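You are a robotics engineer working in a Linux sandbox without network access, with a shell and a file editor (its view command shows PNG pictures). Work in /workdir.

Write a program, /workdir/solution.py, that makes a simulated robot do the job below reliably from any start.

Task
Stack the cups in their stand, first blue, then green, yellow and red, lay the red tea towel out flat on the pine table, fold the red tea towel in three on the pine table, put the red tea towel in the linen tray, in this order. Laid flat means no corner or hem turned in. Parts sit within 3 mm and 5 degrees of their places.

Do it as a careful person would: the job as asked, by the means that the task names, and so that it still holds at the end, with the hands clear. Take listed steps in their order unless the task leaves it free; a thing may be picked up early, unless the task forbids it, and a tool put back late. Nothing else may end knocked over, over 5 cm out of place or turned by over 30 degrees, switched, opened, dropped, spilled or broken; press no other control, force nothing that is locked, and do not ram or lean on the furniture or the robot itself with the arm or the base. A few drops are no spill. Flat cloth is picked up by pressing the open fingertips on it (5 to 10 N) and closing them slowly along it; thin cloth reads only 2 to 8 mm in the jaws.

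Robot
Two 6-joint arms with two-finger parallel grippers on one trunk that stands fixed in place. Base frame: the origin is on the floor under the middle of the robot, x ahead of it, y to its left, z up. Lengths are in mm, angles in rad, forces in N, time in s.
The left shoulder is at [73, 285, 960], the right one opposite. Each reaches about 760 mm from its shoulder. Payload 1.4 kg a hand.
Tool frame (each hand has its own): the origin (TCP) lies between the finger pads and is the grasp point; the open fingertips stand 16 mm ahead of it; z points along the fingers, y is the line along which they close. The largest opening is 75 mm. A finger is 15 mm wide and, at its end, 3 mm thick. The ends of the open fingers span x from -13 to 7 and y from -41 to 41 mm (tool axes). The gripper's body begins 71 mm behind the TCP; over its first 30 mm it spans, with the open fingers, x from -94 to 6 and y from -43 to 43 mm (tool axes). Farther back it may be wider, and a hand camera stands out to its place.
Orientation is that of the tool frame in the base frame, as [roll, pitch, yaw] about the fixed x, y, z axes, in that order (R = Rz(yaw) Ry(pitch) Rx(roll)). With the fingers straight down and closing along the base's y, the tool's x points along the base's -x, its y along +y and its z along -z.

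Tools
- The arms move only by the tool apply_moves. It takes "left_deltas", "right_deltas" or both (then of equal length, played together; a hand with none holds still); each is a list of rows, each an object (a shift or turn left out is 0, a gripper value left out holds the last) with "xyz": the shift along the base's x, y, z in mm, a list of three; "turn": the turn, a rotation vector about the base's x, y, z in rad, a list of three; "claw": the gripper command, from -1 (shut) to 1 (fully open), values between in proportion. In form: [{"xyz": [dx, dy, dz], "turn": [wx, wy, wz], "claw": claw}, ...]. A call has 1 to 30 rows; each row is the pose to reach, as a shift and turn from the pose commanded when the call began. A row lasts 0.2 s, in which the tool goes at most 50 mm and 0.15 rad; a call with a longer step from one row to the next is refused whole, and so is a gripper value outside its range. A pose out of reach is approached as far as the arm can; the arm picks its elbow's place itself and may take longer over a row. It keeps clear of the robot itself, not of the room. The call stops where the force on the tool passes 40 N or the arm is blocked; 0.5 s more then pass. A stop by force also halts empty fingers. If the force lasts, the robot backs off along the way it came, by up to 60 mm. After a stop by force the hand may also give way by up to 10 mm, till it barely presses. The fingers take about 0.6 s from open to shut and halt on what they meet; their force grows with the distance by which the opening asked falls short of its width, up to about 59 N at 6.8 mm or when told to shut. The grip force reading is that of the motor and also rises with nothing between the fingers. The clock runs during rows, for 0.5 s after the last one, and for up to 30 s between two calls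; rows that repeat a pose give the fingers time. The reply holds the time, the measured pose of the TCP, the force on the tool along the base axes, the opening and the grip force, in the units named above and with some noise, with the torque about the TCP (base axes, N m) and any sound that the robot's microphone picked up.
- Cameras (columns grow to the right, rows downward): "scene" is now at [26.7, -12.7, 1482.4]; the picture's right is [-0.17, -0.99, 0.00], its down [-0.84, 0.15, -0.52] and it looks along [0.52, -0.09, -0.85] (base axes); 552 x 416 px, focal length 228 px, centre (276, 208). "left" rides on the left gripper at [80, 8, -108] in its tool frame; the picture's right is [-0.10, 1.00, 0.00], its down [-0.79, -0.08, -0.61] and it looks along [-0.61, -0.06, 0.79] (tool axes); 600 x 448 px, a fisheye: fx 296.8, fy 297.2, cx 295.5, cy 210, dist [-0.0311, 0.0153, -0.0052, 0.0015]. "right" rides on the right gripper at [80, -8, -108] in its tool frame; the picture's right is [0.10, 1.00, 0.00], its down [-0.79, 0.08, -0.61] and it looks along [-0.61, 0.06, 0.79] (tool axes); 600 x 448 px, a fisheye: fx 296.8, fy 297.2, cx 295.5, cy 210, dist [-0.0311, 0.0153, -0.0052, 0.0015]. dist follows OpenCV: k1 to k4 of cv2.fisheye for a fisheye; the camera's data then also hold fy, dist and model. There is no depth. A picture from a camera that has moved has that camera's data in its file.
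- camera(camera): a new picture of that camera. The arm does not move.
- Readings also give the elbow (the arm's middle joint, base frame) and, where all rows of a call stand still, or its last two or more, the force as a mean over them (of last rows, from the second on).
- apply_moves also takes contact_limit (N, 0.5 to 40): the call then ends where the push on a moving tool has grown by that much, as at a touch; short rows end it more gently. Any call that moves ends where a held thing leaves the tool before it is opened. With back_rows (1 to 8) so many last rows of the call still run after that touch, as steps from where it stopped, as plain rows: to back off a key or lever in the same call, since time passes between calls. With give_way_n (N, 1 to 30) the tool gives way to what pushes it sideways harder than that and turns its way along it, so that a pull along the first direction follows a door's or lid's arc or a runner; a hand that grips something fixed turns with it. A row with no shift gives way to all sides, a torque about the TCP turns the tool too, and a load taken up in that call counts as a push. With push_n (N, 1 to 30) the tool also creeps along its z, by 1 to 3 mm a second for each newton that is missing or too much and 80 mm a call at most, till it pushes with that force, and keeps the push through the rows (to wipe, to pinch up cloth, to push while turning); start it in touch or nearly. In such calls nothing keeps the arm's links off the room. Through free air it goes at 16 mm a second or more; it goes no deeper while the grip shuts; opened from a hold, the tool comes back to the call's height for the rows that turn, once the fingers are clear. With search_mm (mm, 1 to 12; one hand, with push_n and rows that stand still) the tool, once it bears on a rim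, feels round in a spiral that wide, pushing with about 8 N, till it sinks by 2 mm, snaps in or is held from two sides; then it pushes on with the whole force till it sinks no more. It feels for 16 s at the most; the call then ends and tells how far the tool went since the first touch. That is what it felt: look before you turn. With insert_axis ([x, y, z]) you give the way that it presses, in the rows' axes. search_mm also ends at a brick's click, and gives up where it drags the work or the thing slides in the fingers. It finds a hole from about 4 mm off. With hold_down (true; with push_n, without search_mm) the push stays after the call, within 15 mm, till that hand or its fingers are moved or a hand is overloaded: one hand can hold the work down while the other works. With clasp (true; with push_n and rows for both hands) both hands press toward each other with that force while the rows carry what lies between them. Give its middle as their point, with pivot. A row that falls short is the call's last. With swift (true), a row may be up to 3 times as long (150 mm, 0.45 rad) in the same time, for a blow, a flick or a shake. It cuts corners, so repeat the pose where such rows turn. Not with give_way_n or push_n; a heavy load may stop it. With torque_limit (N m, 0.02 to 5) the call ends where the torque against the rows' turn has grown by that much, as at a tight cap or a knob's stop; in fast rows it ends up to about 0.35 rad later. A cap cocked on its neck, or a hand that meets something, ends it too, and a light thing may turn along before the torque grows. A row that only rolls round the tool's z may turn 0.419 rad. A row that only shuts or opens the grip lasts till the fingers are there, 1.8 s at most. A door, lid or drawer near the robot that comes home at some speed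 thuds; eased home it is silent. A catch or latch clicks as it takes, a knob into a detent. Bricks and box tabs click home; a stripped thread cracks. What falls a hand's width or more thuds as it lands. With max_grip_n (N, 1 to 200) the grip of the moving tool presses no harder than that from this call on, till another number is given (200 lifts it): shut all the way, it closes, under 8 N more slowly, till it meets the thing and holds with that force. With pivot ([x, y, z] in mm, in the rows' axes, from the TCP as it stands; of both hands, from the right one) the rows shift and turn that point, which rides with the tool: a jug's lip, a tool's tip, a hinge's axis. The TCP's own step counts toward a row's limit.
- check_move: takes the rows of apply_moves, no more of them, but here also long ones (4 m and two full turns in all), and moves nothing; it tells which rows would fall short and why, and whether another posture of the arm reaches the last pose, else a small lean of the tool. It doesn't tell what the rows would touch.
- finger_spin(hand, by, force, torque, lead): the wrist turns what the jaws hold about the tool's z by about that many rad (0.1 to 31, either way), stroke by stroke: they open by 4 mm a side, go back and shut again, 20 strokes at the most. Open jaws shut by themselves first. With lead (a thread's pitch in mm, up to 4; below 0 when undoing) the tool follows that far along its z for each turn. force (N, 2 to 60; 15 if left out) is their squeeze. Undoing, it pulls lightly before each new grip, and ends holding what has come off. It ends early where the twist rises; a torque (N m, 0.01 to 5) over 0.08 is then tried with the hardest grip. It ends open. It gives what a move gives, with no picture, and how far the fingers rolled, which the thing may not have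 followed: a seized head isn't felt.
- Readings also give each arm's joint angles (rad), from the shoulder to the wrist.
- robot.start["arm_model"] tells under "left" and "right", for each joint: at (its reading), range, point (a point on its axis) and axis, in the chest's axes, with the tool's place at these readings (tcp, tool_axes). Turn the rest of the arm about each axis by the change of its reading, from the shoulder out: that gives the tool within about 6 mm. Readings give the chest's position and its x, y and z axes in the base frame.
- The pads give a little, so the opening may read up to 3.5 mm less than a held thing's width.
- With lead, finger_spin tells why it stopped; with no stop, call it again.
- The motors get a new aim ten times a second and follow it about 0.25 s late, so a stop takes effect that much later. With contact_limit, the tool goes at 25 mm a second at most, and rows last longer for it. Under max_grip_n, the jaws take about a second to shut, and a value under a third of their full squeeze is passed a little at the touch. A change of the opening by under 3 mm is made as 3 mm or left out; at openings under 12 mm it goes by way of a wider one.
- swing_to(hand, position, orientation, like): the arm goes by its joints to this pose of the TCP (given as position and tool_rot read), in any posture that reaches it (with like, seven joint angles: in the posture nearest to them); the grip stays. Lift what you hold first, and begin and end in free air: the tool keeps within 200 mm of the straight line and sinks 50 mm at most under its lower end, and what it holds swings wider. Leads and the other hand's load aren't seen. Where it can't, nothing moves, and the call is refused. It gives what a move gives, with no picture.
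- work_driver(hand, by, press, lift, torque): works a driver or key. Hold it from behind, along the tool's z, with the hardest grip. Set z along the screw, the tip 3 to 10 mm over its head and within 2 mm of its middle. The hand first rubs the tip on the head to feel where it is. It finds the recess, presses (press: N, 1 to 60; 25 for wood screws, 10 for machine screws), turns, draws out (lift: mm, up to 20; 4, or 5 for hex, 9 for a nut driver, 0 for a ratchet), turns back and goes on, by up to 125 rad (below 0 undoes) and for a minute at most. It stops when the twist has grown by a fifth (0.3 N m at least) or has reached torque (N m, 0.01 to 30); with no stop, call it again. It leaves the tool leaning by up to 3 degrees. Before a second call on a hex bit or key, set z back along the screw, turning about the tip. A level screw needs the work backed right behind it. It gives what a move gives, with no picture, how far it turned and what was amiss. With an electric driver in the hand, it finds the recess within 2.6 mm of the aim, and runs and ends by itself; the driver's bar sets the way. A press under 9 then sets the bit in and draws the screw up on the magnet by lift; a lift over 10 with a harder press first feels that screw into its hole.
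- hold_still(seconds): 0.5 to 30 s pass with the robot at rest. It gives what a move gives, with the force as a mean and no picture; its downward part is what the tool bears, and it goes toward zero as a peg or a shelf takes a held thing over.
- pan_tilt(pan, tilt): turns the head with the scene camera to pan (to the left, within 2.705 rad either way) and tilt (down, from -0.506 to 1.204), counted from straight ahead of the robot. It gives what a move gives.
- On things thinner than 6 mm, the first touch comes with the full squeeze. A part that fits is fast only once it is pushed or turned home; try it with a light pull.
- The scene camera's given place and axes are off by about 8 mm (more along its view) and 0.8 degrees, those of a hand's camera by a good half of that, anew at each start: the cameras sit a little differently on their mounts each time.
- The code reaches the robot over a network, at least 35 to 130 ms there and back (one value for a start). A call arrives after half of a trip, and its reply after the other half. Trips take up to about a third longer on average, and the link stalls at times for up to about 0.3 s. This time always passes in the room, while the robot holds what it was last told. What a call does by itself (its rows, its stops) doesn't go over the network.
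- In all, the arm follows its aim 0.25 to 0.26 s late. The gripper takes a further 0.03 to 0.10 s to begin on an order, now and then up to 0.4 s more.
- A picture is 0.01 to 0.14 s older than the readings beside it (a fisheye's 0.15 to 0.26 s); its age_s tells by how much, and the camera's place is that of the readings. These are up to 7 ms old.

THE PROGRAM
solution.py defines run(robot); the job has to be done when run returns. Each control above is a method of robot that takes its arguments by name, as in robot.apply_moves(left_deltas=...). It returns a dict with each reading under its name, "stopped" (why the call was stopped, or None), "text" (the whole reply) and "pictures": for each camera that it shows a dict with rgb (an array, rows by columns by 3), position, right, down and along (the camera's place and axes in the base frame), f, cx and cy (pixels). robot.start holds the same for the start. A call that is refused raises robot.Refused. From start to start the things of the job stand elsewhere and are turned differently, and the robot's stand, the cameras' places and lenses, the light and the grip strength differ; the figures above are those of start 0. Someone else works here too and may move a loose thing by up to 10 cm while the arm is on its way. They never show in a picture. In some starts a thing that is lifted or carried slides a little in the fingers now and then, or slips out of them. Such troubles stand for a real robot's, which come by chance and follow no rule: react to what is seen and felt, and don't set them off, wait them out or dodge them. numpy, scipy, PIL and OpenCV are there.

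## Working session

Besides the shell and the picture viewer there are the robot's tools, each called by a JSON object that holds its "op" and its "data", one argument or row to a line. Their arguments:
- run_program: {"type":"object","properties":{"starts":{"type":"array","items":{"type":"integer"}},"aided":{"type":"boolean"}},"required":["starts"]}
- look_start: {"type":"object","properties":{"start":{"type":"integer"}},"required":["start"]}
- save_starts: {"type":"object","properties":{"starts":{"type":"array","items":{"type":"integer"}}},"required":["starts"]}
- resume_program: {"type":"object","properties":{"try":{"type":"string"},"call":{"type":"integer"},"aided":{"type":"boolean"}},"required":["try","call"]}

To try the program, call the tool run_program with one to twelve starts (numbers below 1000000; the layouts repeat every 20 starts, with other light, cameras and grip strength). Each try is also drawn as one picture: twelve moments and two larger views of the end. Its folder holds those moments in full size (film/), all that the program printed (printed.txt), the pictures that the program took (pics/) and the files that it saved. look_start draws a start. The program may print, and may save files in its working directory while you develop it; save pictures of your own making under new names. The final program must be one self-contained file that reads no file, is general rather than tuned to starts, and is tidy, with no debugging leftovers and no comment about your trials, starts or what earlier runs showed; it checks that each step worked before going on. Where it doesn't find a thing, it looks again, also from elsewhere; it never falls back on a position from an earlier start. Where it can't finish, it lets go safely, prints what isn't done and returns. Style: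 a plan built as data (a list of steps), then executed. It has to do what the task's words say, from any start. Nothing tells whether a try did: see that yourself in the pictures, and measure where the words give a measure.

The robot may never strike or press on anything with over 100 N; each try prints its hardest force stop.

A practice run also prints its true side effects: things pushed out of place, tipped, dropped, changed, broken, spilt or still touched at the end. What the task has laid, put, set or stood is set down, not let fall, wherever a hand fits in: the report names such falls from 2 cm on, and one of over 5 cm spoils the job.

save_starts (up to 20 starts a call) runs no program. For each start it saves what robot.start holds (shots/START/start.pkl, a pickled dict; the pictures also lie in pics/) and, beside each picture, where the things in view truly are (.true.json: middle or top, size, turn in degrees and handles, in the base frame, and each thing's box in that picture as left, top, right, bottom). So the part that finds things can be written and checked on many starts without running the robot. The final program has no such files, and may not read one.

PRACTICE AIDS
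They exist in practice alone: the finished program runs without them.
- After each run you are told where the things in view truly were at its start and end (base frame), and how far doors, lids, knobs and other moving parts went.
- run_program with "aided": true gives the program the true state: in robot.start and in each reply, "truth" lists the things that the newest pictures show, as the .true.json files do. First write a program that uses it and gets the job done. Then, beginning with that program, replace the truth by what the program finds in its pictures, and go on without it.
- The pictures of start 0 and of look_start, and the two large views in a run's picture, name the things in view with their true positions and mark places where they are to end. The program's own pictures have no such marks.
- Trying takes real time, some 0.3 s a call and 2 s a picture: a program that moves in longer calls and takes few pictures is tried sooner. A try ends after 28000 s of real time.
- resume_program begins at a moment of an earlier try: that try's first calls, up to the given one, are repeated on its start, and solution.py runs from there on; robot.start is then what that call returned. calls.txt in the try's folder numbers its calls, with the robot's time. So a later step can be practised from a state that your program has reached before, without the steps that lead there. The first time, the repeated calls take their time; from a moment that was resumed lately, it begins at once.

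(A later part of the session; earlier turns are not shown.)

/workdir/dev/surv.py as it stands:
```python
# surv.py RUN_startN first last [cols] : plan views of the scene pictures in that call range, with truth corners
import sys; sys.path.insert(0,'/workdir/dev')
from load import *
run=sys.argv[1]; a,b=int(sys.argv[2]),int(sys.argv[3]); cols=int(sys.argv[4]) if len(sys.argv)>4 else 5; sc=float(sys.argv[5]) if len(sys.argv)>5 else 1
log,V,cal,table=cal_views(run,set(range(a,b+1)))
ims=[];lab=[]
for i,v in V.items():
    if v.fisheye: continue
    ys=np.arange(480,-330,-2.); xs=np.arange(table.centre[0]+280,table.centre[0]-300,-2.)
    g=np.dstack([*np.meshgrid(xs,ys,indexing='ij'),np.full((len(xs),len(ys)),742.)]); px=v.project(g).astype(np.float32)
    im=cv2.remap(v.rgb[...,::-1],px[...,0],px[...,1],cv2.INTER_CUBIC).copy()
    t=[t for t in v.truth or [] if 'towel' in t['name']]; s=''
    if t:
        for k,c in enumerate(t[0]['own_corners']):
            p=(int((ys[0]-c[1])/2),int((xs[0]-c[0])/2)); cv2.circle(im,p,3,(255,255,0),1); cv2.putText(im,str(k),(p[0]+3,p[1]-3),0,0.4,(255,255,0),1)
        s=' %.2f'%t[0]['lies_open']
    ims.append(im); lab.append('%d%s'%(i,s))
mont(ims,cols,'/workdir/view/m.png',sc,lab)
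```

View /workdir/view/m.png

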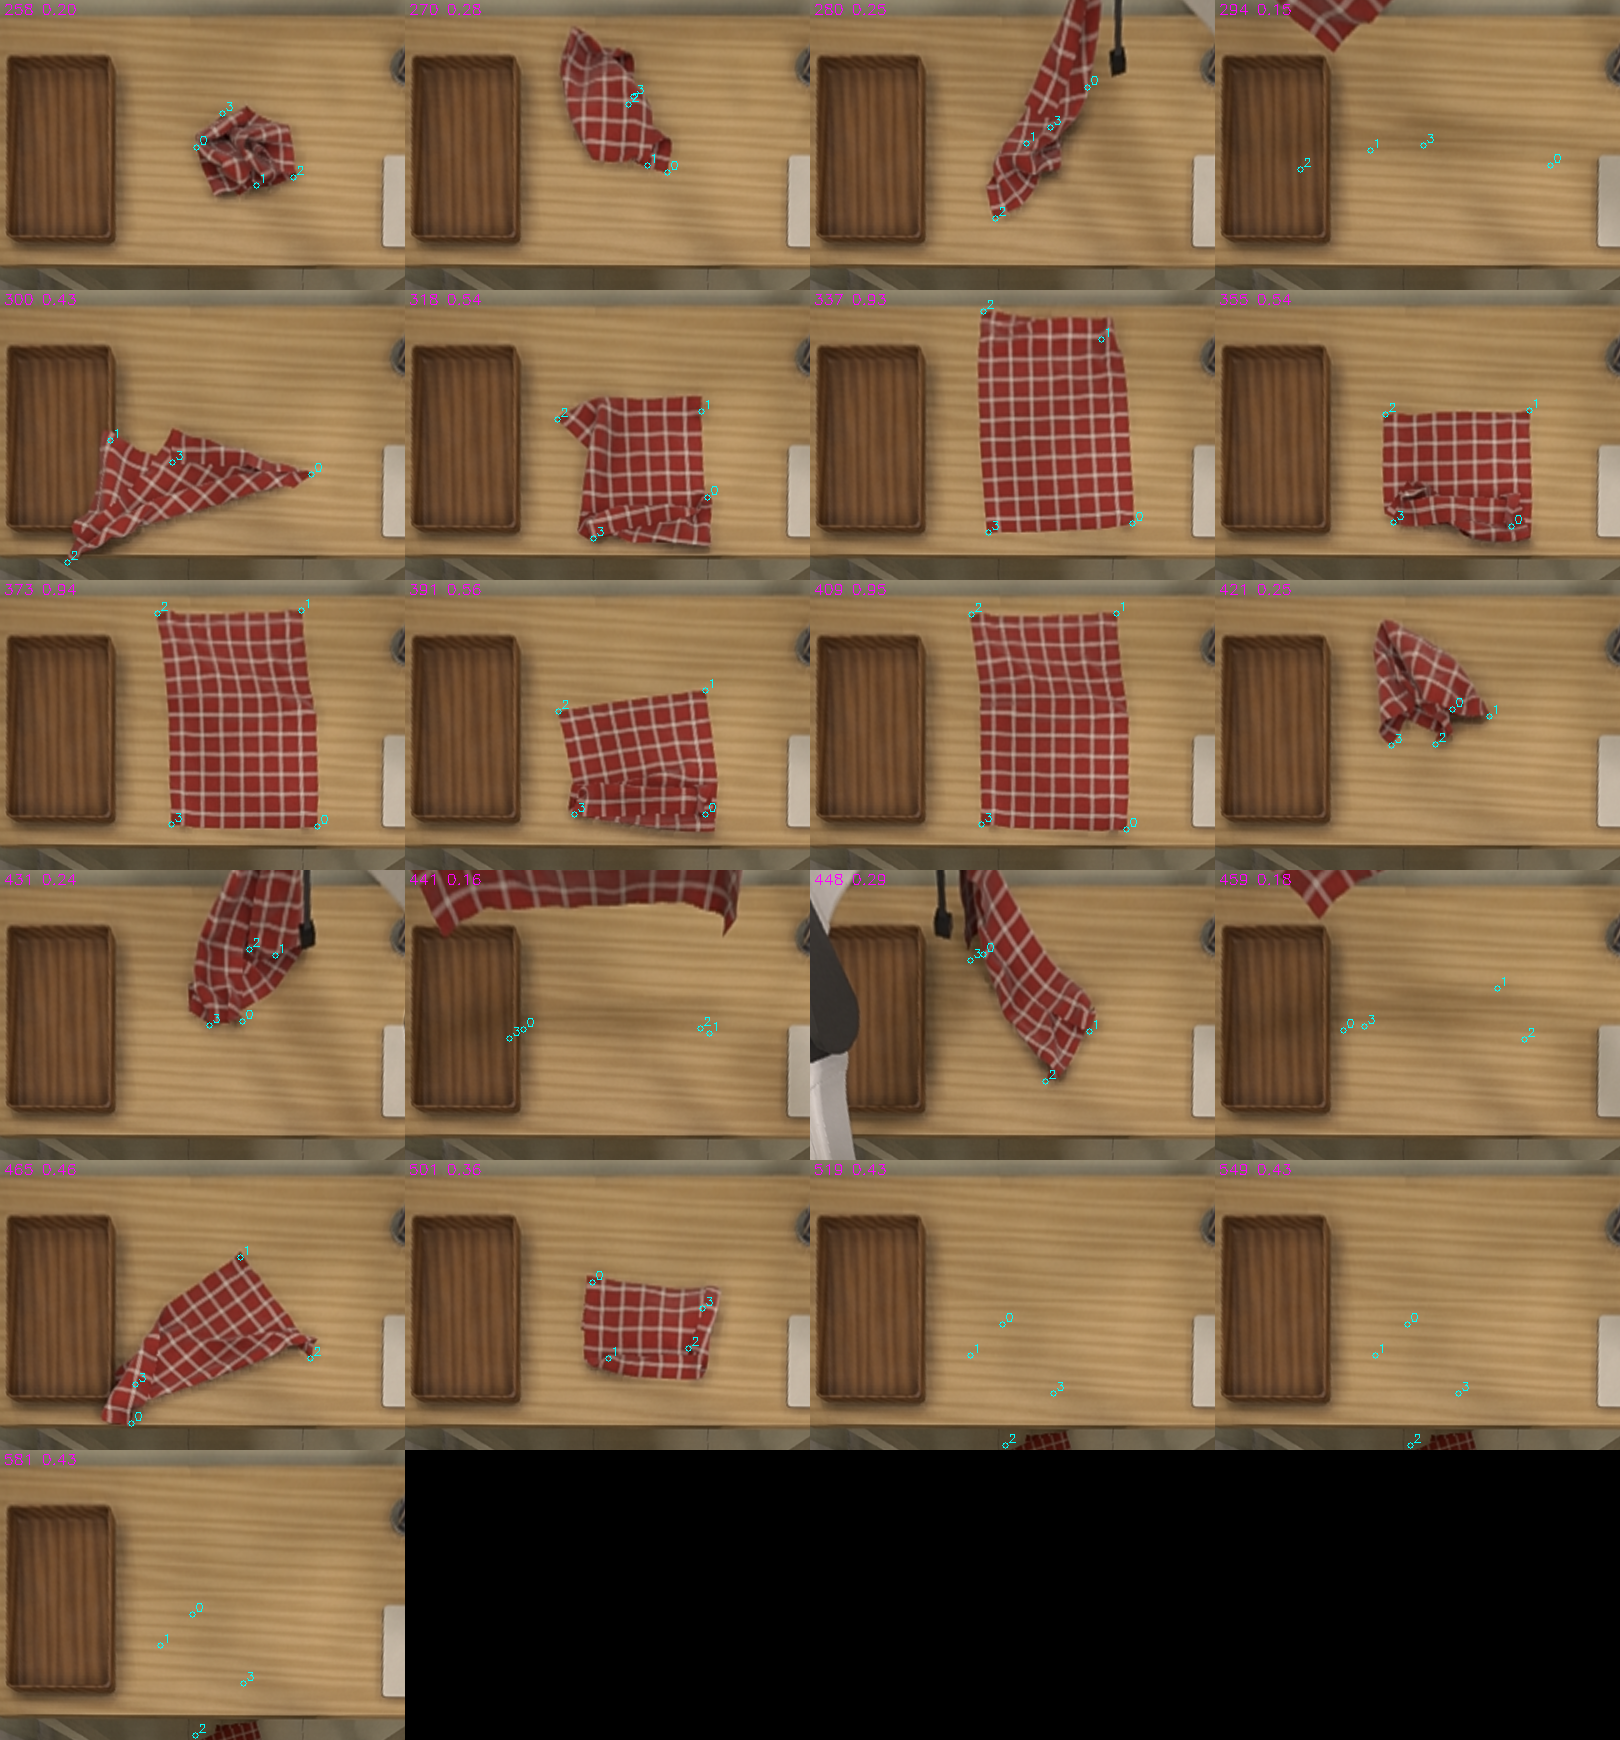

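```bash
cd /workdir; python3 dev/surv.py 031_start113 387 630 4; grep -E "SURVEY|away|DIAG|smooth" runs/031_start113/trace.txt | cut -c1-260; grep -E "smooth" runs/031_start104/trace.txt | cut -c1-260;  grep -E "smooth" runs/031_start100/trace.txt | cut -c1-260
```

```text
387 586s SURVEY 0.19 [162.3 195.4] 182.26 77.8 lane 48.0 TRUE 0.20 top 808 [[528,118,741],[457,-12,742],[483,-83,755],[610,30,741]] sides [148  77 171 120]
399 620s SURVEY 0.21 [277.2 152.3] 193.26 91.71 lane 48.0 TRUE 0.23 top 793 [[513,99,742],[649,43,742],[724,82,755],[641,105,741]] sides [147  86  87 128]
409 644s SURVEY 0.28 [470.4 126.9] 146.88 159.23 lane 48.0 TRUE 0.23 top 940 [[658,-23,927],[484,78,745],[400,150,741],[576,10,760]] sides [271 111 226 189]
421 668s DIAGONAL 468.01 TRUE 0.23 top 939 [[658,-23,926],[484,78,745],[400,150,741],[576,10,760]] sides [271 111 226 188]
428 685s SURVEY 0.28 [163.1 430.7] 240.17 94.95 lane 48.0 TRUE 0.30 top 785 [[424,-97,741],[393,315,756],[313,332,641],[357,149,741]] sides [413 141 213 255]
440 727s SURVEY 0.26 [171.3 314.5] 181.99 71.22 lane 48.0 TRUE 0.27 top 817 [[493,-4,741],[715,224,741],[584,218,747],[569,107,773]] sides [318 131 115 138]
450 752s SURVEY 0.29 [464.2 126.5] 150.05 156.12 lane 48.0 TRUE 0.25 top 955 [[666,-33,930],[461,74,762],[412,142,741],[705,28,741]] sides [286  86 314 202]
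463 777s DIAGONAL 485.53 TRUE 0.25 top 954 [[666,-33,929],[461,74,762],[412,142,741],[705,28,741]] sides [285  86 314 201]
470 794s SURVEY 0.41 [214.  439.2] 206.86 71.23 lane 48.0 TRUE 0.44 top 764 [[399,-83,746],[380,337,742],[292,378,645],[540,141,741]] sides [420 137 356 265]
489 834s SURVEY 0.62 [291.9 297.9] 89.5 69.95 lane 48.0 TRUE 0.62 top 764 [[399,-81,753],[564,-86,742],[567,205,750],[392,159,742]] sides [165 291 181 240]
489 834s DO away
501 858s away 776.08 730.0 45.0 232.14
504 870s smooth pos [716.  161.4 764.6] err [-1.7 -3.9  4. ] rot [-0.9  0.5 -0.4] F [-1.2 -0.2  7.4] open 2.6 pos [719.7 -66.2 765.7] err [1.8 4.4 5.1] rot [ 0.3 -0.4  0.3] F [-3.  -0.6  5.5] open 2.2
505 871s smoothed pos [710.9 186.1 761.3] err [ -6.8 -10.3   0.7] rot [-2.   1.9  0. ] F [ 4.2 -4.2  5.9] open 61.8 pos [715.1 -91.2 764. ] err [-2.8 10.4  3.4] rot [1.4 0.7 0.1] F [5.  5.1 3.9] open 61.6
508 879s SURVEY 0.94 [443.3 301.1] 23.6 145.67 lane 48.0 TRUE 0.98 top 752 [[338,-86,741],[766,-78,745],[770,209,745],[338,197,752]] sides [428 287 432 283]
525 917s SURVEY 0.49 [241.  308.3] 120.17 44.53 lane 48.0 TRUE 0.52 top 768 [[365,-50,747],[576,-55,744],[551,229,755],[373,181,756]] sides [211 285 184 231]
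525 917s DO away
536 943s away 776.08 730.0 45.0 216.19
539 954s smooth pos [718.8 155.1 765.9] err [ 1.1 -2.3  5.3] rot [-0.5 -0.1 -0.4] F [-4.1 -1.2  7.3] open 2.3 pos [719.3 -61.3 764.4] err [1.1 2.6 3.9] rot [0.7 0.3 0.1] F [-5.7 -1.5  7.9] open 2.3
540 955s smoothed pos [713.8 178.8 763. ] err [-4.  -9.6  2.5] rot [-1.9  1.3 -0.4] F [ 4.1 -3.4  6.9] open 62.2 pos [714.9 -83.6 762.3] err [-3.3 11.3  1.7] rot [1.1 1.3 0.3] F [6.5 5.7 6.1] open 61.4
543 964s SURVEY 0.92 [440.7 299.6] 38.28 144.36 lane 48.0 TRUE 0.96 top 756 [[343,-109,741],[769,-69,741],[764,187,741],[341,175,754]] sides [428 256 423 284]
560 1001s SURVEY 0.51 [250.7 298.4] 118.5 49.37 lane 48.0 TRUE 0.54 top 767 [[370,-52,743],[574,-98,742],[579,183,748],[388,177,755]] sides [209 281 191 230]
560 1001s DO away
572 1025s away 776.08 730.0 45.0 230.9
575 1036s smooth pos [718.2 160.9 766.8] err [ 0.4 -3.8  6.3] rot [-0.7 -0.3 -0.3] F [ 3.  -1.7  6.9] open 2.5 pos [716.5 -66.5 764.9] err [-1.4  3.4  4.3] rot [0.6 0.2 0.7] F [-2.5  0.2  6.7] open 2.6
576 1038s smoothed pos [714.2 185.2 763.6] err [ -3.5 -10.5   3.1] rot [-2.2  1.1 -0.4] F [ 2.2 -2.1  4.5] open 62.5 pos [711.2 -88.  762.9] err [-6.7 12.9  2.3] rot [1.4 1.  0.7] F [4.3 5.2 6.4] open 61.6
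579 1046s SURVEY 0.94 [449.  298.5] 24.54 148.52 lane 48.0 TRUE 0.98 top 755 [[338,-101,741],[768,-90,741],[768,197,746],[339,181,755]] sides [430 287 429 282]
591 1082s SURVEY 0.23 [279.1 177.6] 203.67 99.43 lane 48.0 TRUE 0.22 top 815 [[574,6,745],[601,61,742],[525,125,756],[498,136,753]] sides [ 61 100  29 151]
601 1108s SURVEY 0.34 [408.6 180.6] 145.35 128.33 lane 48.0 TRUE 0.24 top 955 [[654,-9,924],[547,24,759],[465,148,749],[637,-47,758]] sides [199 149 260 171]
612 1128s DIAGONAL 437.93 TRUE 0.24 top 954 [[654,-9,923],[547,23,759],[465,148,749],[638,-47,757]] sides [198 150 261 171]
619 1144s SURVEY 0.38 [183.  433.9] 169.43 67.26 lane 48.0 TRUE 0.40 top 780 [[444,-82,755],[435,303,747],[309,324,605],[523,139,741]] sides [385 191 314 235]
332 601s smooth pos [703.2 108.6 761.2] err [-1.7 -2.8  0.1] rot [-0.8 -0.1 -0.9] F [-5.   0.8  5.1] open 2.0 pos [ 707.3 -106.5  766.8] err [2.2 6.  5.8] rot [ 1.3 -0.4  0.4] F [-0.9  1.6  5.5] open 2.7
333 603s smoothed pos [703.9 124.5 758.9] err [ -1.  -17.9  -2.2] rot [-1.5 -0.7 -2.9] F [ 4.3 -4.1  3.4] open 61.9 pos [ 706.5 -129.6  760. ] err [ 1.4 14.  -1.1] rot [ 2.3 -0.2  1.1] F [4.7 3.4 2.3] open 61.5
368 682s smooth pos [704.7 107.9 759.8] err [-0.3 -2.  -1.3] rot [-0.4  0.3 -0.5] F [ 1.4 -1.8  3. ] open 2.7 pos [ 701.  -108.4  762.1] err [-3.3  1.6  1.5] rot [0.2 0.8 0.8] F [0.5 0.2 5.3] open 2.4
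369 683s smoothed pos [704.2 126.4 758.4] err [ -0.7 -14.5  -2.6] rot [-0.9 -0.4 -1.7] F [ 2.5 -3.5  3.2] open 62.2 pos [ 697.1 -132.4  760.2] err [-7.3  8.6 -0.4] rot [1.4 1.6 0.4] F [5.3 4.3 6.3] open 61.5
404 764s smooth pos [702.5 108.3 758. ] err [-2.4 -2.3 -3.1] rot [-0.4  0.6 -0.2] F [ 2.4 -0.4  4.8] open 2.4 pos [ 704.7 -108.8  764.8] err [0.3 1.8 4.2] rot [ 0.5 -0.1  0.3] F [-3.1 -0.7  4.4] open 2.0
405 765s smoothed pos [702.1 126.6 759.3] err [ -2.8 -14.9  -1.8] rot [-0.8  0.7 -2. ] F [ 4.9 -3.8  2.1] open 62.2 pos [ 699.9 -131.8  761.7] err [-4.5  9.8  1.1] rot [1.6 1.2 0.4] F [3.9 5.3 5. ] open 62.6
230 441s smooth pos [701.   72.4 763.2] err [-0.8 -2.7  2.6] rot [-0.4  0.3 -0.7] F [ 2.2 -2.   4.1] open 1.9 pos [ 702.8 -147.1  760.5] err [ 1.  -0.  -0.1] rot [ 0.   0.3 -0.2] F [-6.2 -1.   6.2] open 2.2
231 443s smoothed pos [700.9  93.  765.1] err [ -0.9 -13.1   4.5] rot [-2.5 -0.1 -0.5] F [ 5.4 -4.9  5.2] open 61.4 pos [ 696.7 -171.2  754.6] err [-5.1  6.9 -6. ] rot [ 0.7  1.8 -0. ] F [-0.8  2.1  6.6] open 61.4
270 522s smooth pos [436.8 255.2 772.2] err [12.4  0.5  4.2] rot [ 0.1 -2.3 -0. ] F [ 1.8 -0.5  4.2] open 3.7
271 524s smoothed pos [392.5 253.5 773.4] err [16.9 -0.9  5.5] rot [-0.4 -2.5  0.5] F [4.3 0.3 5.2] open 74.4
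```

View /workdir/view/m.png

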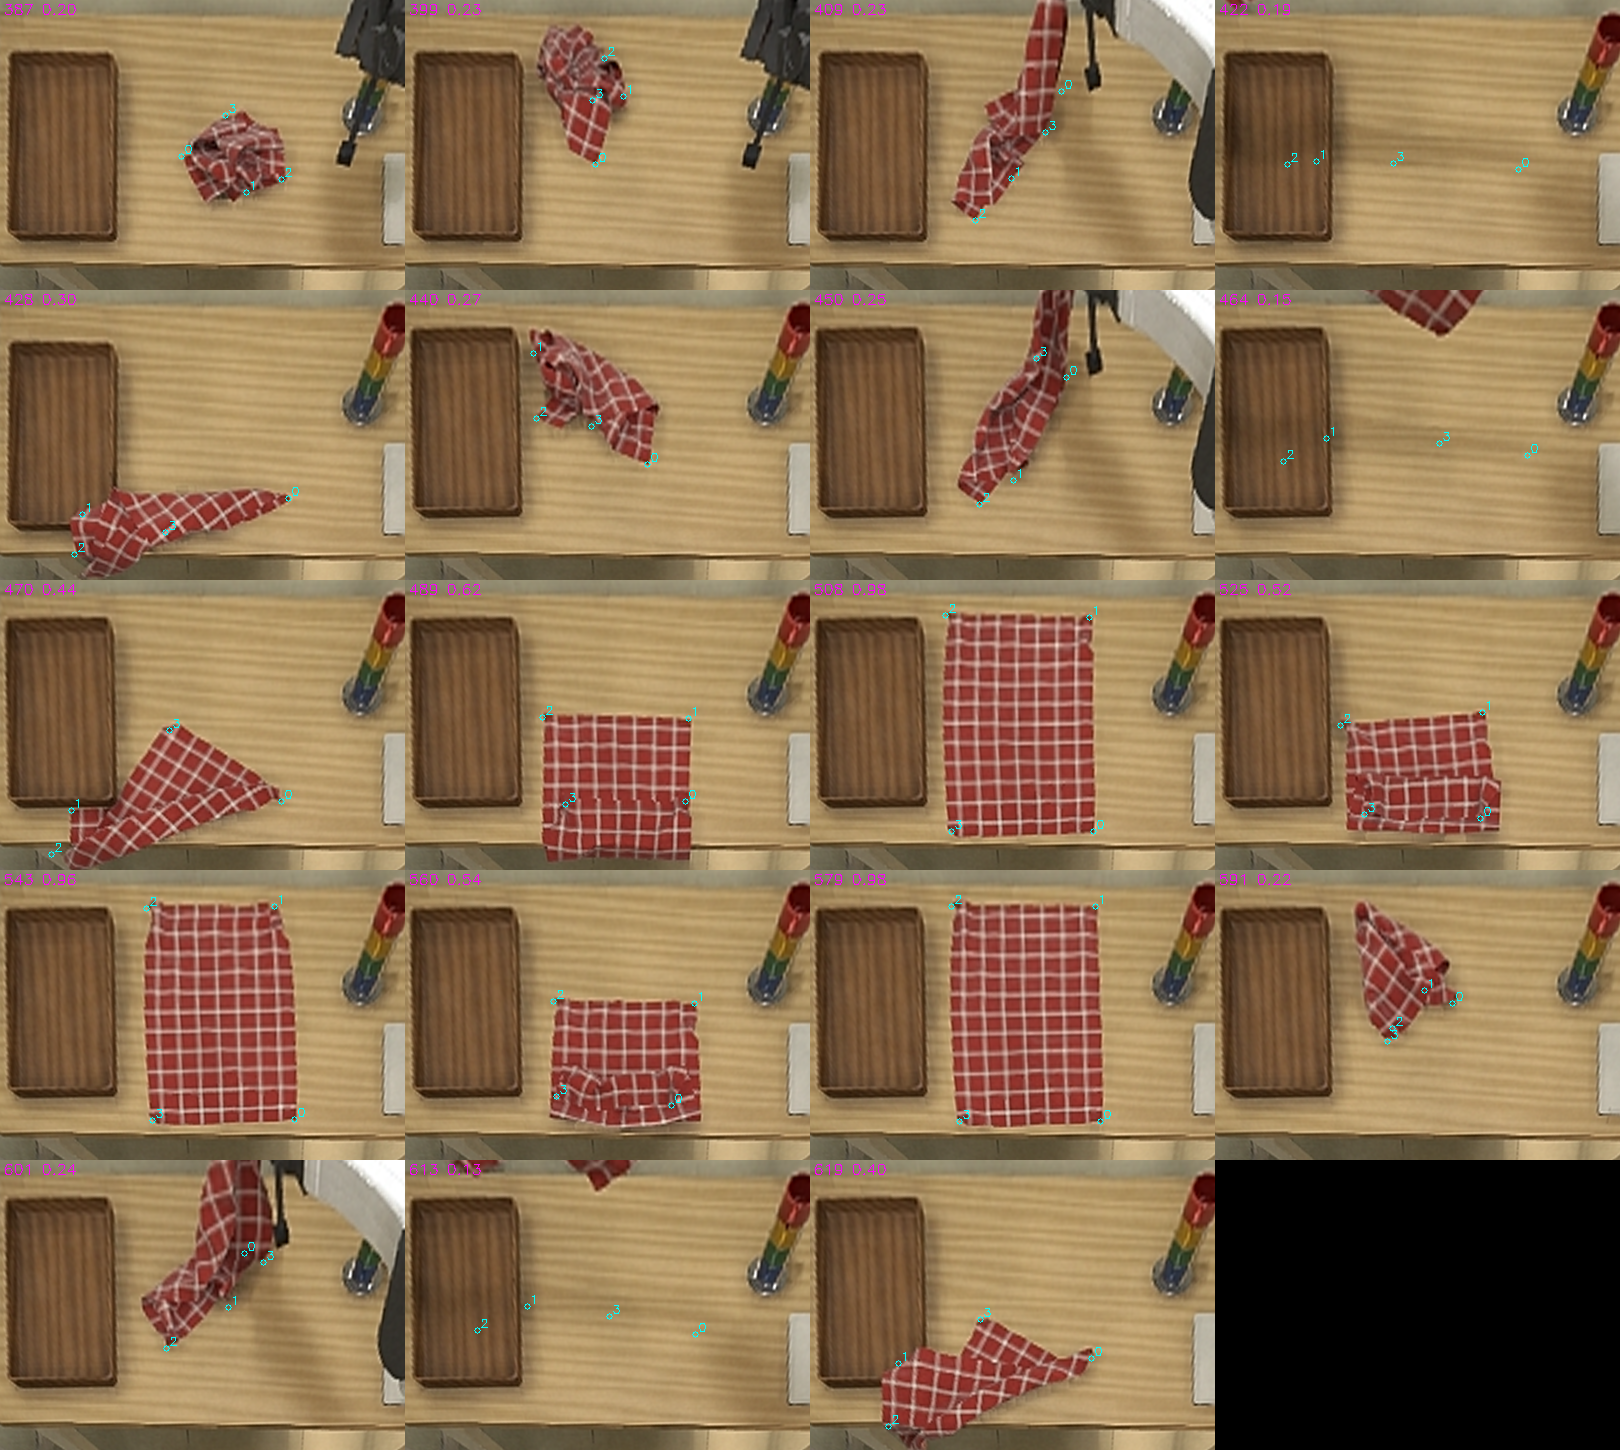

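```bash
cd /workdir; python3 dev/surv.py 031_start111 166 505 5 0.85; grep -E "SURVEY|away|DIAG|SLIP|stopped|PINCH" runs/031_start111/trace.txt | cut -c1-200
```

```text
166 306s SURVEY 0.19 [184.3 177.6] 185.7 89.92 lane 168.0 TRUE 0.21 top 814 [[474,227,741],[431,89,742],[471,36,758],[564,210,742]] sides [145  68 198  92]
172 322s PINCH left 50.0 3.0 False roll 13 lean 8 elbow 1.10 4.5
178 340s SURVEY 0.23 [320.3 129.2] 161.43 98.17 lane 168.0 TRUE 0.23 top 802 [[453,187,742],[569,182,741],[718,294,752],[686,330,741]] sides [116 187  49 273]
184 356s [stopped] stopped in row 1 (right hand): the arm was blocked; the commanded pose is now the measured one
186 358s PINCH right 46.0 9.0 False roll 16 lean 51 elbow 1.01 1.8
189 370s SURVEY 0.3 [403.4 156.1] 149.62 131.97 lane 168.0 TRUE 0.24 top 933 [[602,100,923],[409,178,744],[397,185,741],[510,186,776]] sides [275  14 118 194]
196 387s PINCH left 46.0 9.0 False roll 43 lean 1 elbow 1.62 2.1
199 394s DIAGONAL 401.13 TRUE 0.24 top 937 [[603,100,926],[409,178,744],[397,185,741],[511,186,777]] sides [277  14 120 195]
206 412s SURVEY 0.43 [225.9 474.3] 220.11 91.02 lane 168.0 TRUE 0.44 top 806 [[410,24,756],[340,410,747],[348,461,747],[323,292,765]] sides [392  52 172 282]
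212 426s PINCH left 50.0 9.0 False roll 35 lean 2 elbow 1.62 8.4
219 443s SLIP the towel slipped
223 455s SURVEY 0.39 [277.2 294.6] 160.35 102.09 lane 100.0 TRUE 0.38 top 808 [[516,77,741],[450,297,768],[499,410,748],[542,199,768]] sides [231 125 216 128]
226 464s SLIP the towel is not where it was
230 474s SURVEY 0.39 [277.7 294.6] 159.9 101.59 lane 100.0 TRUE 0.38 top 808 [[516,77,741],[450,297,768],[499,410,748],[542,199,768]] sides [231 125 216 128]
237 490s [stopped] stopped in row 2 (right hand): the arm was blocked; the commanded pose is now the measured one
241 495s PINCH left 46.0 9.0 True roll 16 lean 29 elbow 1.08 7.3
241 495s PINCH right 46.0 9.0 True roll 20 lean 60 elbow 0.94 3.5
247 514s [stopped] stopped in row 8 (left hand): the force on the tool passed its limit at 42 N (the readings are from after the stop); the commanded pose is now the mea
250 520s [stopped] stopped in row 19 (left hand): the force on the tool passed its limit at 46 N (the readings are from after the stop); the commanded pose is now the me
253 526s [stopped] stopped in row 19 (left hand): the force on the tool passed its limit at 44 N (the readings are from after the stop); the commanded pose is now the me
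255 527s SLIP the towel slipped
261 544s SURVEY 0.23 [199.6 268.5] 197.53 88.71 lane 100.0 TRUE 0.24 top 805 [[343,-26,741],[423,202,741],[289,198,741],[358,117,744]] sides [242 134 106 144]
267 557s PINCH left 50.0 3.0 False roll 11 lean 1 elbow 1.71 8.0
273 576s SURVEY 0.3 [295.5 214.4] 154.42 78.7 lane 100.0 TRUE 0.27 top 809 [[593,50,741],[500,88,742],[439,149,759],[599,164,752]] sides [100  88 161 115]
280 590s PINCH right 46.0 9.0 False roll -4 lean 35 elbow 0.99 3.1
283 602s SURVEY 0.2 [316.1 116.2] 162.17 111.27 lane 100.0 TRUE 0.17 top 963 [[475,52,741],[628,25,908],[610,47,762],[663,21,741]] sides [228 149  63 191]
295 616s PINCH left 46.0 9.0 False roll -26 lean 17 elbow 1.33 0.0
308 629s PINCH left 52.0 10.0 False roll -25 lean 16 elbow 1.29 0.0
322 642s PINCH left 58.0 11.0 False roll -25 lean 16 elbow 1.29 0.0
336 655s PINCH left 64.0 12.0 False roll -25 lean 16 elbow 1.29 0.0
338 657s SLIP the fingers do not catch the towel
348 680s SURVEY 0.24 [320.4 139.3] 185.75 89.69 lane 76.0 TRUE 0.26 top 792 [[539,53,741],[386,99,741],[518,96,741],[708,82,741]] sides [160 132 191 171]
354 694s PINCH left 50.0 3.0 False roll 12 lean 22 elbow 1.08 3.8
360 713s SURVEY 0.21 [261.5 140.2] 171.2 100.55 lane 76.0 TRUE 0.19 top 816 [[645,140,741],[529,63,742],[501,180,749],[576,149,742]] sides [139 121  81  70]
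367 726s PINCH right 46.0 9.0 False roll -7 lean 38 elbow 0.98 3.1
370 739s SURVEY 0.32 [326.5 167. ] 130.64 87.25 lane 76.0 TRUE 0.25 top 949 [[502,141,741],[618,5,913],[620,23,753],[478,125,743]] sides [248 161 175  29]
377 752s PINCH left 46.0 9.0 False roll 12 lean 13 elbow 1.15 2.1
378 758s DIAGONAL 351.69 TRUE 0.25 top 949 [[502,141,741],[618,4,913],[621,23,752],[478,125,743]] sides [249 162 176  29]
386 777s SURVEY 0.35 [505.1 135.6] 126.69 176.53 lane 76.0 TRUE 0.25 top 963 [[627,203,920],[507,95,746],[395,-85,746],[661,225,741]] sides [237 212 409 184]
393 789s PINCH right 46.0 9.0 False roll -9 lean 0 elbow 1.20 2.4
398 798s DIAGONAL 465.1 TRUE 0.25 top 964 [[628,203,921],[508,96,745],[396,-85,746],[661,225,741]] sides [238 213 408 184]
405 816s SURVEY 0.48 [196.1 496.2] 148.47 97.09 lane 76.0 TRUE 0.49 top 784 [[268,406,741],[532,107,741],[438,-77,741],[469,320,749]] sides [399 207 398 219]
413 830s PINCH left 46.0 9.0 True roll 33 lean 54 elbow 1.73 0.0
413 830s PINCH right 46.0 9.0 True roll 76 lean 12 elbow 1.01 1.8
422 846s PINCH left 52.0 10.0 True roll 32 lean 54 elbow 1.81 0.0
431 862s PINCH left 58.0 11.0 True roll 31 lean 53 elbow 1.83 2.4
444 896s SURVEY 0.49 [312.1 232.7] 99.21 80.08 lane 76.0 TRUE 0.50 top 779 [[541,157,743],[309,177,752],[349,-12,745],[518,-33,743]] sides [233 193 170 191]
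444 896s DO away
452 916s PINCH left 46.0 9.0 True roll -12 lean 30 elbow 1.79 7.3
452 916s PINCH right 46.0 9.0 True roll 38 lean 39 elbow 1.55 2.4
456 928s away 724.16 660.0 45.0 161.59
464 950s SURVEY 0.72 [462.9 234.3] 55.18 155.46 lane 72.0 TRUE 0.76 top 760 [[710,143,750],[287,81,745],[271,-64,741],[714,-47,741]] sides [428 146 443 190]
472 964s PINCH left 46.0 9.0 True roll -46 lean 19 elbow 1.90 2.4
472 964s PINCH right 46.0 9.0 True roll 52 lean 21 elbow 1.60 2.1
485 1004s SURVEY 0.49 [281.2 279.1] 118.68 64.6 lane 72.0 TRUE 0.52 top 782 [[560,173,741],[344,163,761],[331,-28,744],[560,-36,741]] sides [217 192 229 209]
485 1004s DO away
493 1023s PINCH left 46.0 9.0 True roll -14 lean 11 elbow 1.17 8.0
493 1023s PINCH right 46.0 9.0 True roll 38 lean 26 elbow 1.14 2.4
499 1037s away 724.16 645.0 45.0 186.36
503 1050s SLIP the right hand cannot reach [645. -52. 771.]
```

View /workdir/view/m.png

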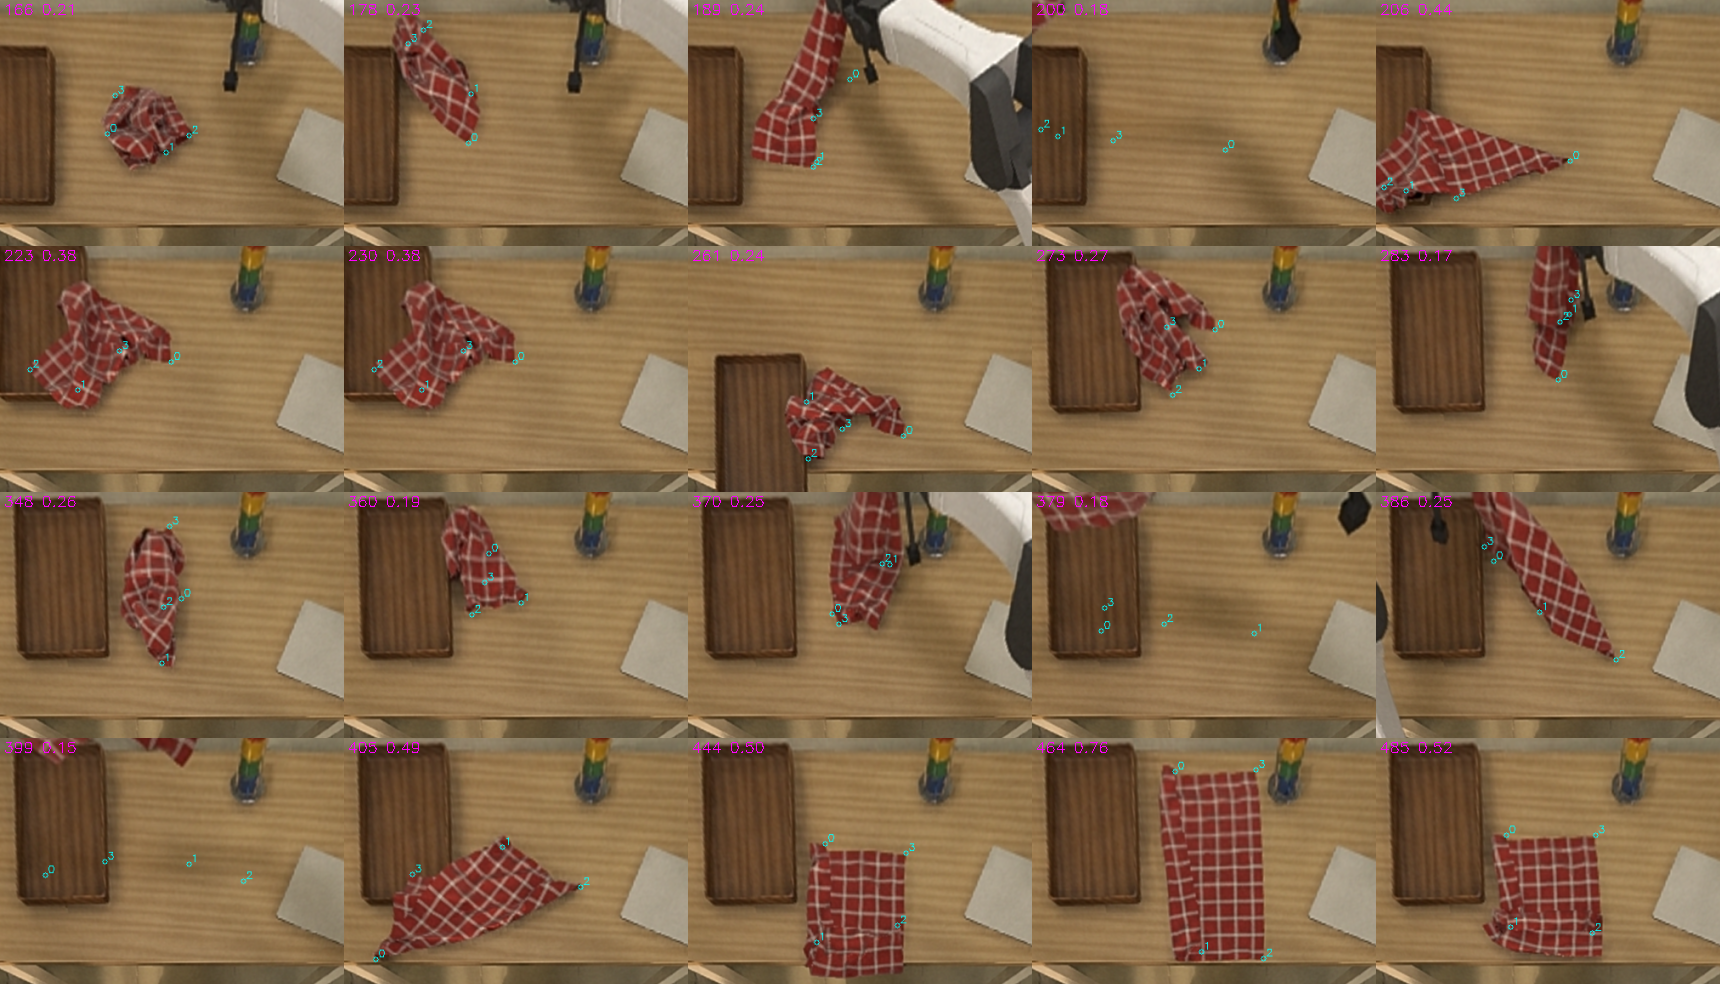

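```bash
cd /workdir; python3 dev/surv.py 031_start119 284 600 6 0.75; grep -E "SURVEY|away|DIAG|SLIP|stopped|PINCH" runs/031_start119/trace.txt | cut -c1-170 | head -24;  awk '$1>=215 && $1<=283' runs/031_start119/trace.txt | cut -c1-200
```

```text
159 262s SLIP the yellow cup is not where it was
225 359s SLIP the red cup is not seen on its seat
284 421s SURVEY 0.21 [190.6 187.4] 204.88 87.2 lane 116.0 TRUE 0.23 top 813 [[623,65,741],[501,-11,741],[490,-76,756],[671,-4,741]] sides [144  68 195  84]
290 437s PINCH left 50.0 3.0 False roll 1 lean 33 elbow 1.00 3.6
296 456s SURVEY 0.25 [260.5 164.7] 165.09 81.31 lane 116.0 TRUE 0.24 top 815 [[585,181,741],[574,113,745],[686,190,741],[637,191,741]] sides [ 69 136  49  53]
301 469s [stopped] stopped in row 4 (right hand): the arm was blocked (hand on something outside); the commanded pose is now the measured one
304 472s PINCH right 46.0 9.0 False roll -4 lean 56 elbow 1.03 0.0
311 485s [stopped] stopped in row 4 (right hand): the arm was blocked (hand on something outside); the commanded pose is now the measured one
314 488s PINCH right 52.0 10.0 False roll -3 lean 61 elbow 0.97 0.0
321 500s [stopped] stopped in row 4 (right hand): the arm was blocked (hand on something outside); the commanded pose is now the measured one
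324 503s PINCH right 58.0 11.0 False roll -4 lean 60 elbow 0.99 0.0
331 516s [stopped] stopped in row 7 (right hand): the arm was blocked (hand on something outside); the commanded pose is now the measured one
334 519s PINCH right 64.0 12.0 False roll -3 lean 60 elbow 0.93 0.0
336 523s SLIP the fingers do not catch the towel
340 532s SURVEY 0.25 [261.2 169. ] 166.21 82.34 lane 116.0 TRUE 0.24 top 810 [[588,184,741],[578,107,745],[686,190,741],[637,191,741]] sides [ 78 136  49  49]
346 549s PINCH left 50.0 3.0 False roll 17 lean 32 elbow 1.04 4.2
352 568s SURVEY 0.2 [283.8 144.6] 175.9 105.01 lane 116.0 TRUE 0.16 top 837 [[562,210,743],[605,163,752],[642,151,741],[556,138,741]] sides [64 40 87 72]
357 581s [stopped] stopped in row 4 (right hand): the arm was blocked (hand on something outside); the commanded pose is now the measured one
360 584s PINCH right 46.0 9.0 False roll 0 lean 57 elbow 1.01 0.0
367 597s [stopped] stopped in row 4 (right hand): the arm was blocked (hand on something outside); the commanded pose is now the measured one
370 600s PINCH right 52.0 10.0 False roll 1 lean 59 elbow 0.97 0.0
377 612s [stopped] stopped in row 4 (right hand): the arm was blocked (hand on something outside); the commanded pose is now the measured one
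380 616s PINCH right 58.0 11.0 False roll 1 lean 60 elbow 0.99 0.0
387 628s [stopped] stopped in row 7 (right hand): the arm was blocked (hand on something outside); the commanded pose is now the measured one
216 347s held 0.87 [47.4 -0.1 27.2] [ 0.3 -4.6  0. ] 1
216 347s both  [ 729.1 -145.2  900.3] y-159 t0.5 m0.87 [ 729.1 -145.2  900.3] y-159 t0.5 m0.87 [ 729.  -145.6  740. ] y21 t0.0 m0.00 [ 729.6 -144.9  740. ] y-159 t0.0 m0.41 [-0.8 -0.4 -0. ]
216 347s fill yellow [0.81]
220 352s lower 134.0 [-0.2 -0.  -4. ] [ 4.3  1.2 -0.6]
221 353s lower 123.0 [-3.8  0.9  4.9] [ 3.  -0.2  1.9]
224 357s see red [ 729.2 -145.   863. ] y-159 t0.0 m0.00 [ 729.8 -146.7  862.4] y-159 t0.6 m0.33 [ 0.   1.8 -0.6]
225 359s SLIP the red cup is not seen on its seat
245 381s cup_at red [ 840.3 -170.2  740. ] 0.02 [0.0, 0.0, 0.0, 0.0, 0.0, 0.1]
245 381s cup_at red [567.2  56.4 740. ] 0.48 [0.46, 0.48, 0.5, 0.53, 0.55, 0.67]
245 381s cup_at red [507.5  -7.9 740. ] 0.47 [0.39, 0.54, 0.56, 0.57]
245 381s tinge [ 680.3 -163.   740. ] [0.42, 0.58]
245 381s tinge [683.9 -95.  740. ] [0.26, 0.49]
245 381s stand_at [ 680.3 -163.   740. ] [ 680.3 -163.   740. ] y0 t0.0 m0.00 [ 680.3 -163.   740. ] y0 t0.0 m0.00 [ 680.3 -163.   740. ] y0 t0.0 m0.00 [ 683.8 -159.4  739.9] y-0 t0.0 m0.28 [ 680.3 -1
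245 381s stand_at [683.9 -95.  740. ] [689.7 -99.8 740.6] y0 t0.0 m0.14 [ 688.6 -102.2  740.3] y0 t0.0 m0.12 [683.9 -95.  740. ] y0 t0.0 m0.00 [ 680.8 -101.6  740.7] y0 t0.0 m0.33 [683.3 -93.4 739.8] 
245 381s found red [ 840.3 -170.2  743. ] y0 t0.0 m0.00 False
245 381s STOCK [ 729.2 -145.   740. ] y21 t0.0 m0.00 ['blue', 'green', 'yellow']
264 401s cup_at red [ 840.3 -170.2  740. ] 0.08 [0.0, 0.0, 0.11, 0.12, 0.15]
264 401s cup_at red [571.2  48.4 740. ] 0.42 [0.29, 0.37, 0.43, 0.44, 0.51, 0.52, 0.55]
264 401s cup_at red [503.5  -3.9 740. ] 0.42 [0.4, 0.42, 0.48, 0.54]
264 401s tinge [ 684.3 -159.   740. ] [0.49, 0.66]
264 401s stand_at [ 684.3 -159.   740. ] [ 684.3 -159.   740. ] y0 t0.0 m0.00 [ 684.3 -159.   740. ] y0 t0.0 m0.00 [ 684.3 -159.   740. ] y0 t0.0 m0.00 [ 686.7 -160.7  740.6] y-0 t0.0 m0.09 [ 684.3 -1
264 401s found red [ 840.3 -170.2  743. ] y0 t0.0 m0.00 False
264 401s STOCK [ 729.2 -145.   740. ] y21 t0.0 m0.00 ['blue', 'green', 'yellow']
283 421s cup_at red [ 840.3 -170.2  740. ] 0.0 [0.0, 0.0, 0.0, 0.0, 0.0, 0.0]
283 421s cup_at red [571.2  52.4 740. ] 0.49 [0.48, 0.51, 0.52, 0.57, 0.62, 0.62]
283 421s cup_at red [503.5 -11.9 740. ] 0.52 [0.52, 0.55, 0.57, 0.61, 0.78]
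283 421s tinge [ 680.3 -163.   740. ] [0.57, 0.6]
283 421s tinge [688. -99. 740.] [0.22, 0.14]
283 421s stand_at [ 680.3 -163.   740. ] [ 680.3 -163.   740. ] y0 t0.0 m0.00 [ 680.3 -163.   740. ] y0 t0.0 m0.00 [ 680.3 -163.   740. ] y0 t0.0 m0.00 [ 680.3 -163.   740. ] y0 t0.0 m0.00 [ 680.3 -16
283 421s stand_at [688. -99. 740.] [ 689.8 -104.4  739.9] y-0 t0.0 m0.16 [ 688.7 -100.7  740. ] y0 t0.0 m0.14 [ 693.2 -104.5  740.6] y0 t0.0 m0.12 [682.6 -95.6 738.8] y-0 t0.0 m0.11 [692.  -99.8 740.7
283 421s found red [ 840.3 -170.2  743. ] y0 t0.0 m0.00 False
283 421s STOCK [ 729.2 -145.   740. ] y21 t0.0 m0.00 ['blue', 'green', 'yellow']
283 421s TROUBLE stack the red cup not to be seen: stand 
283 421s DONE clear the hands
```

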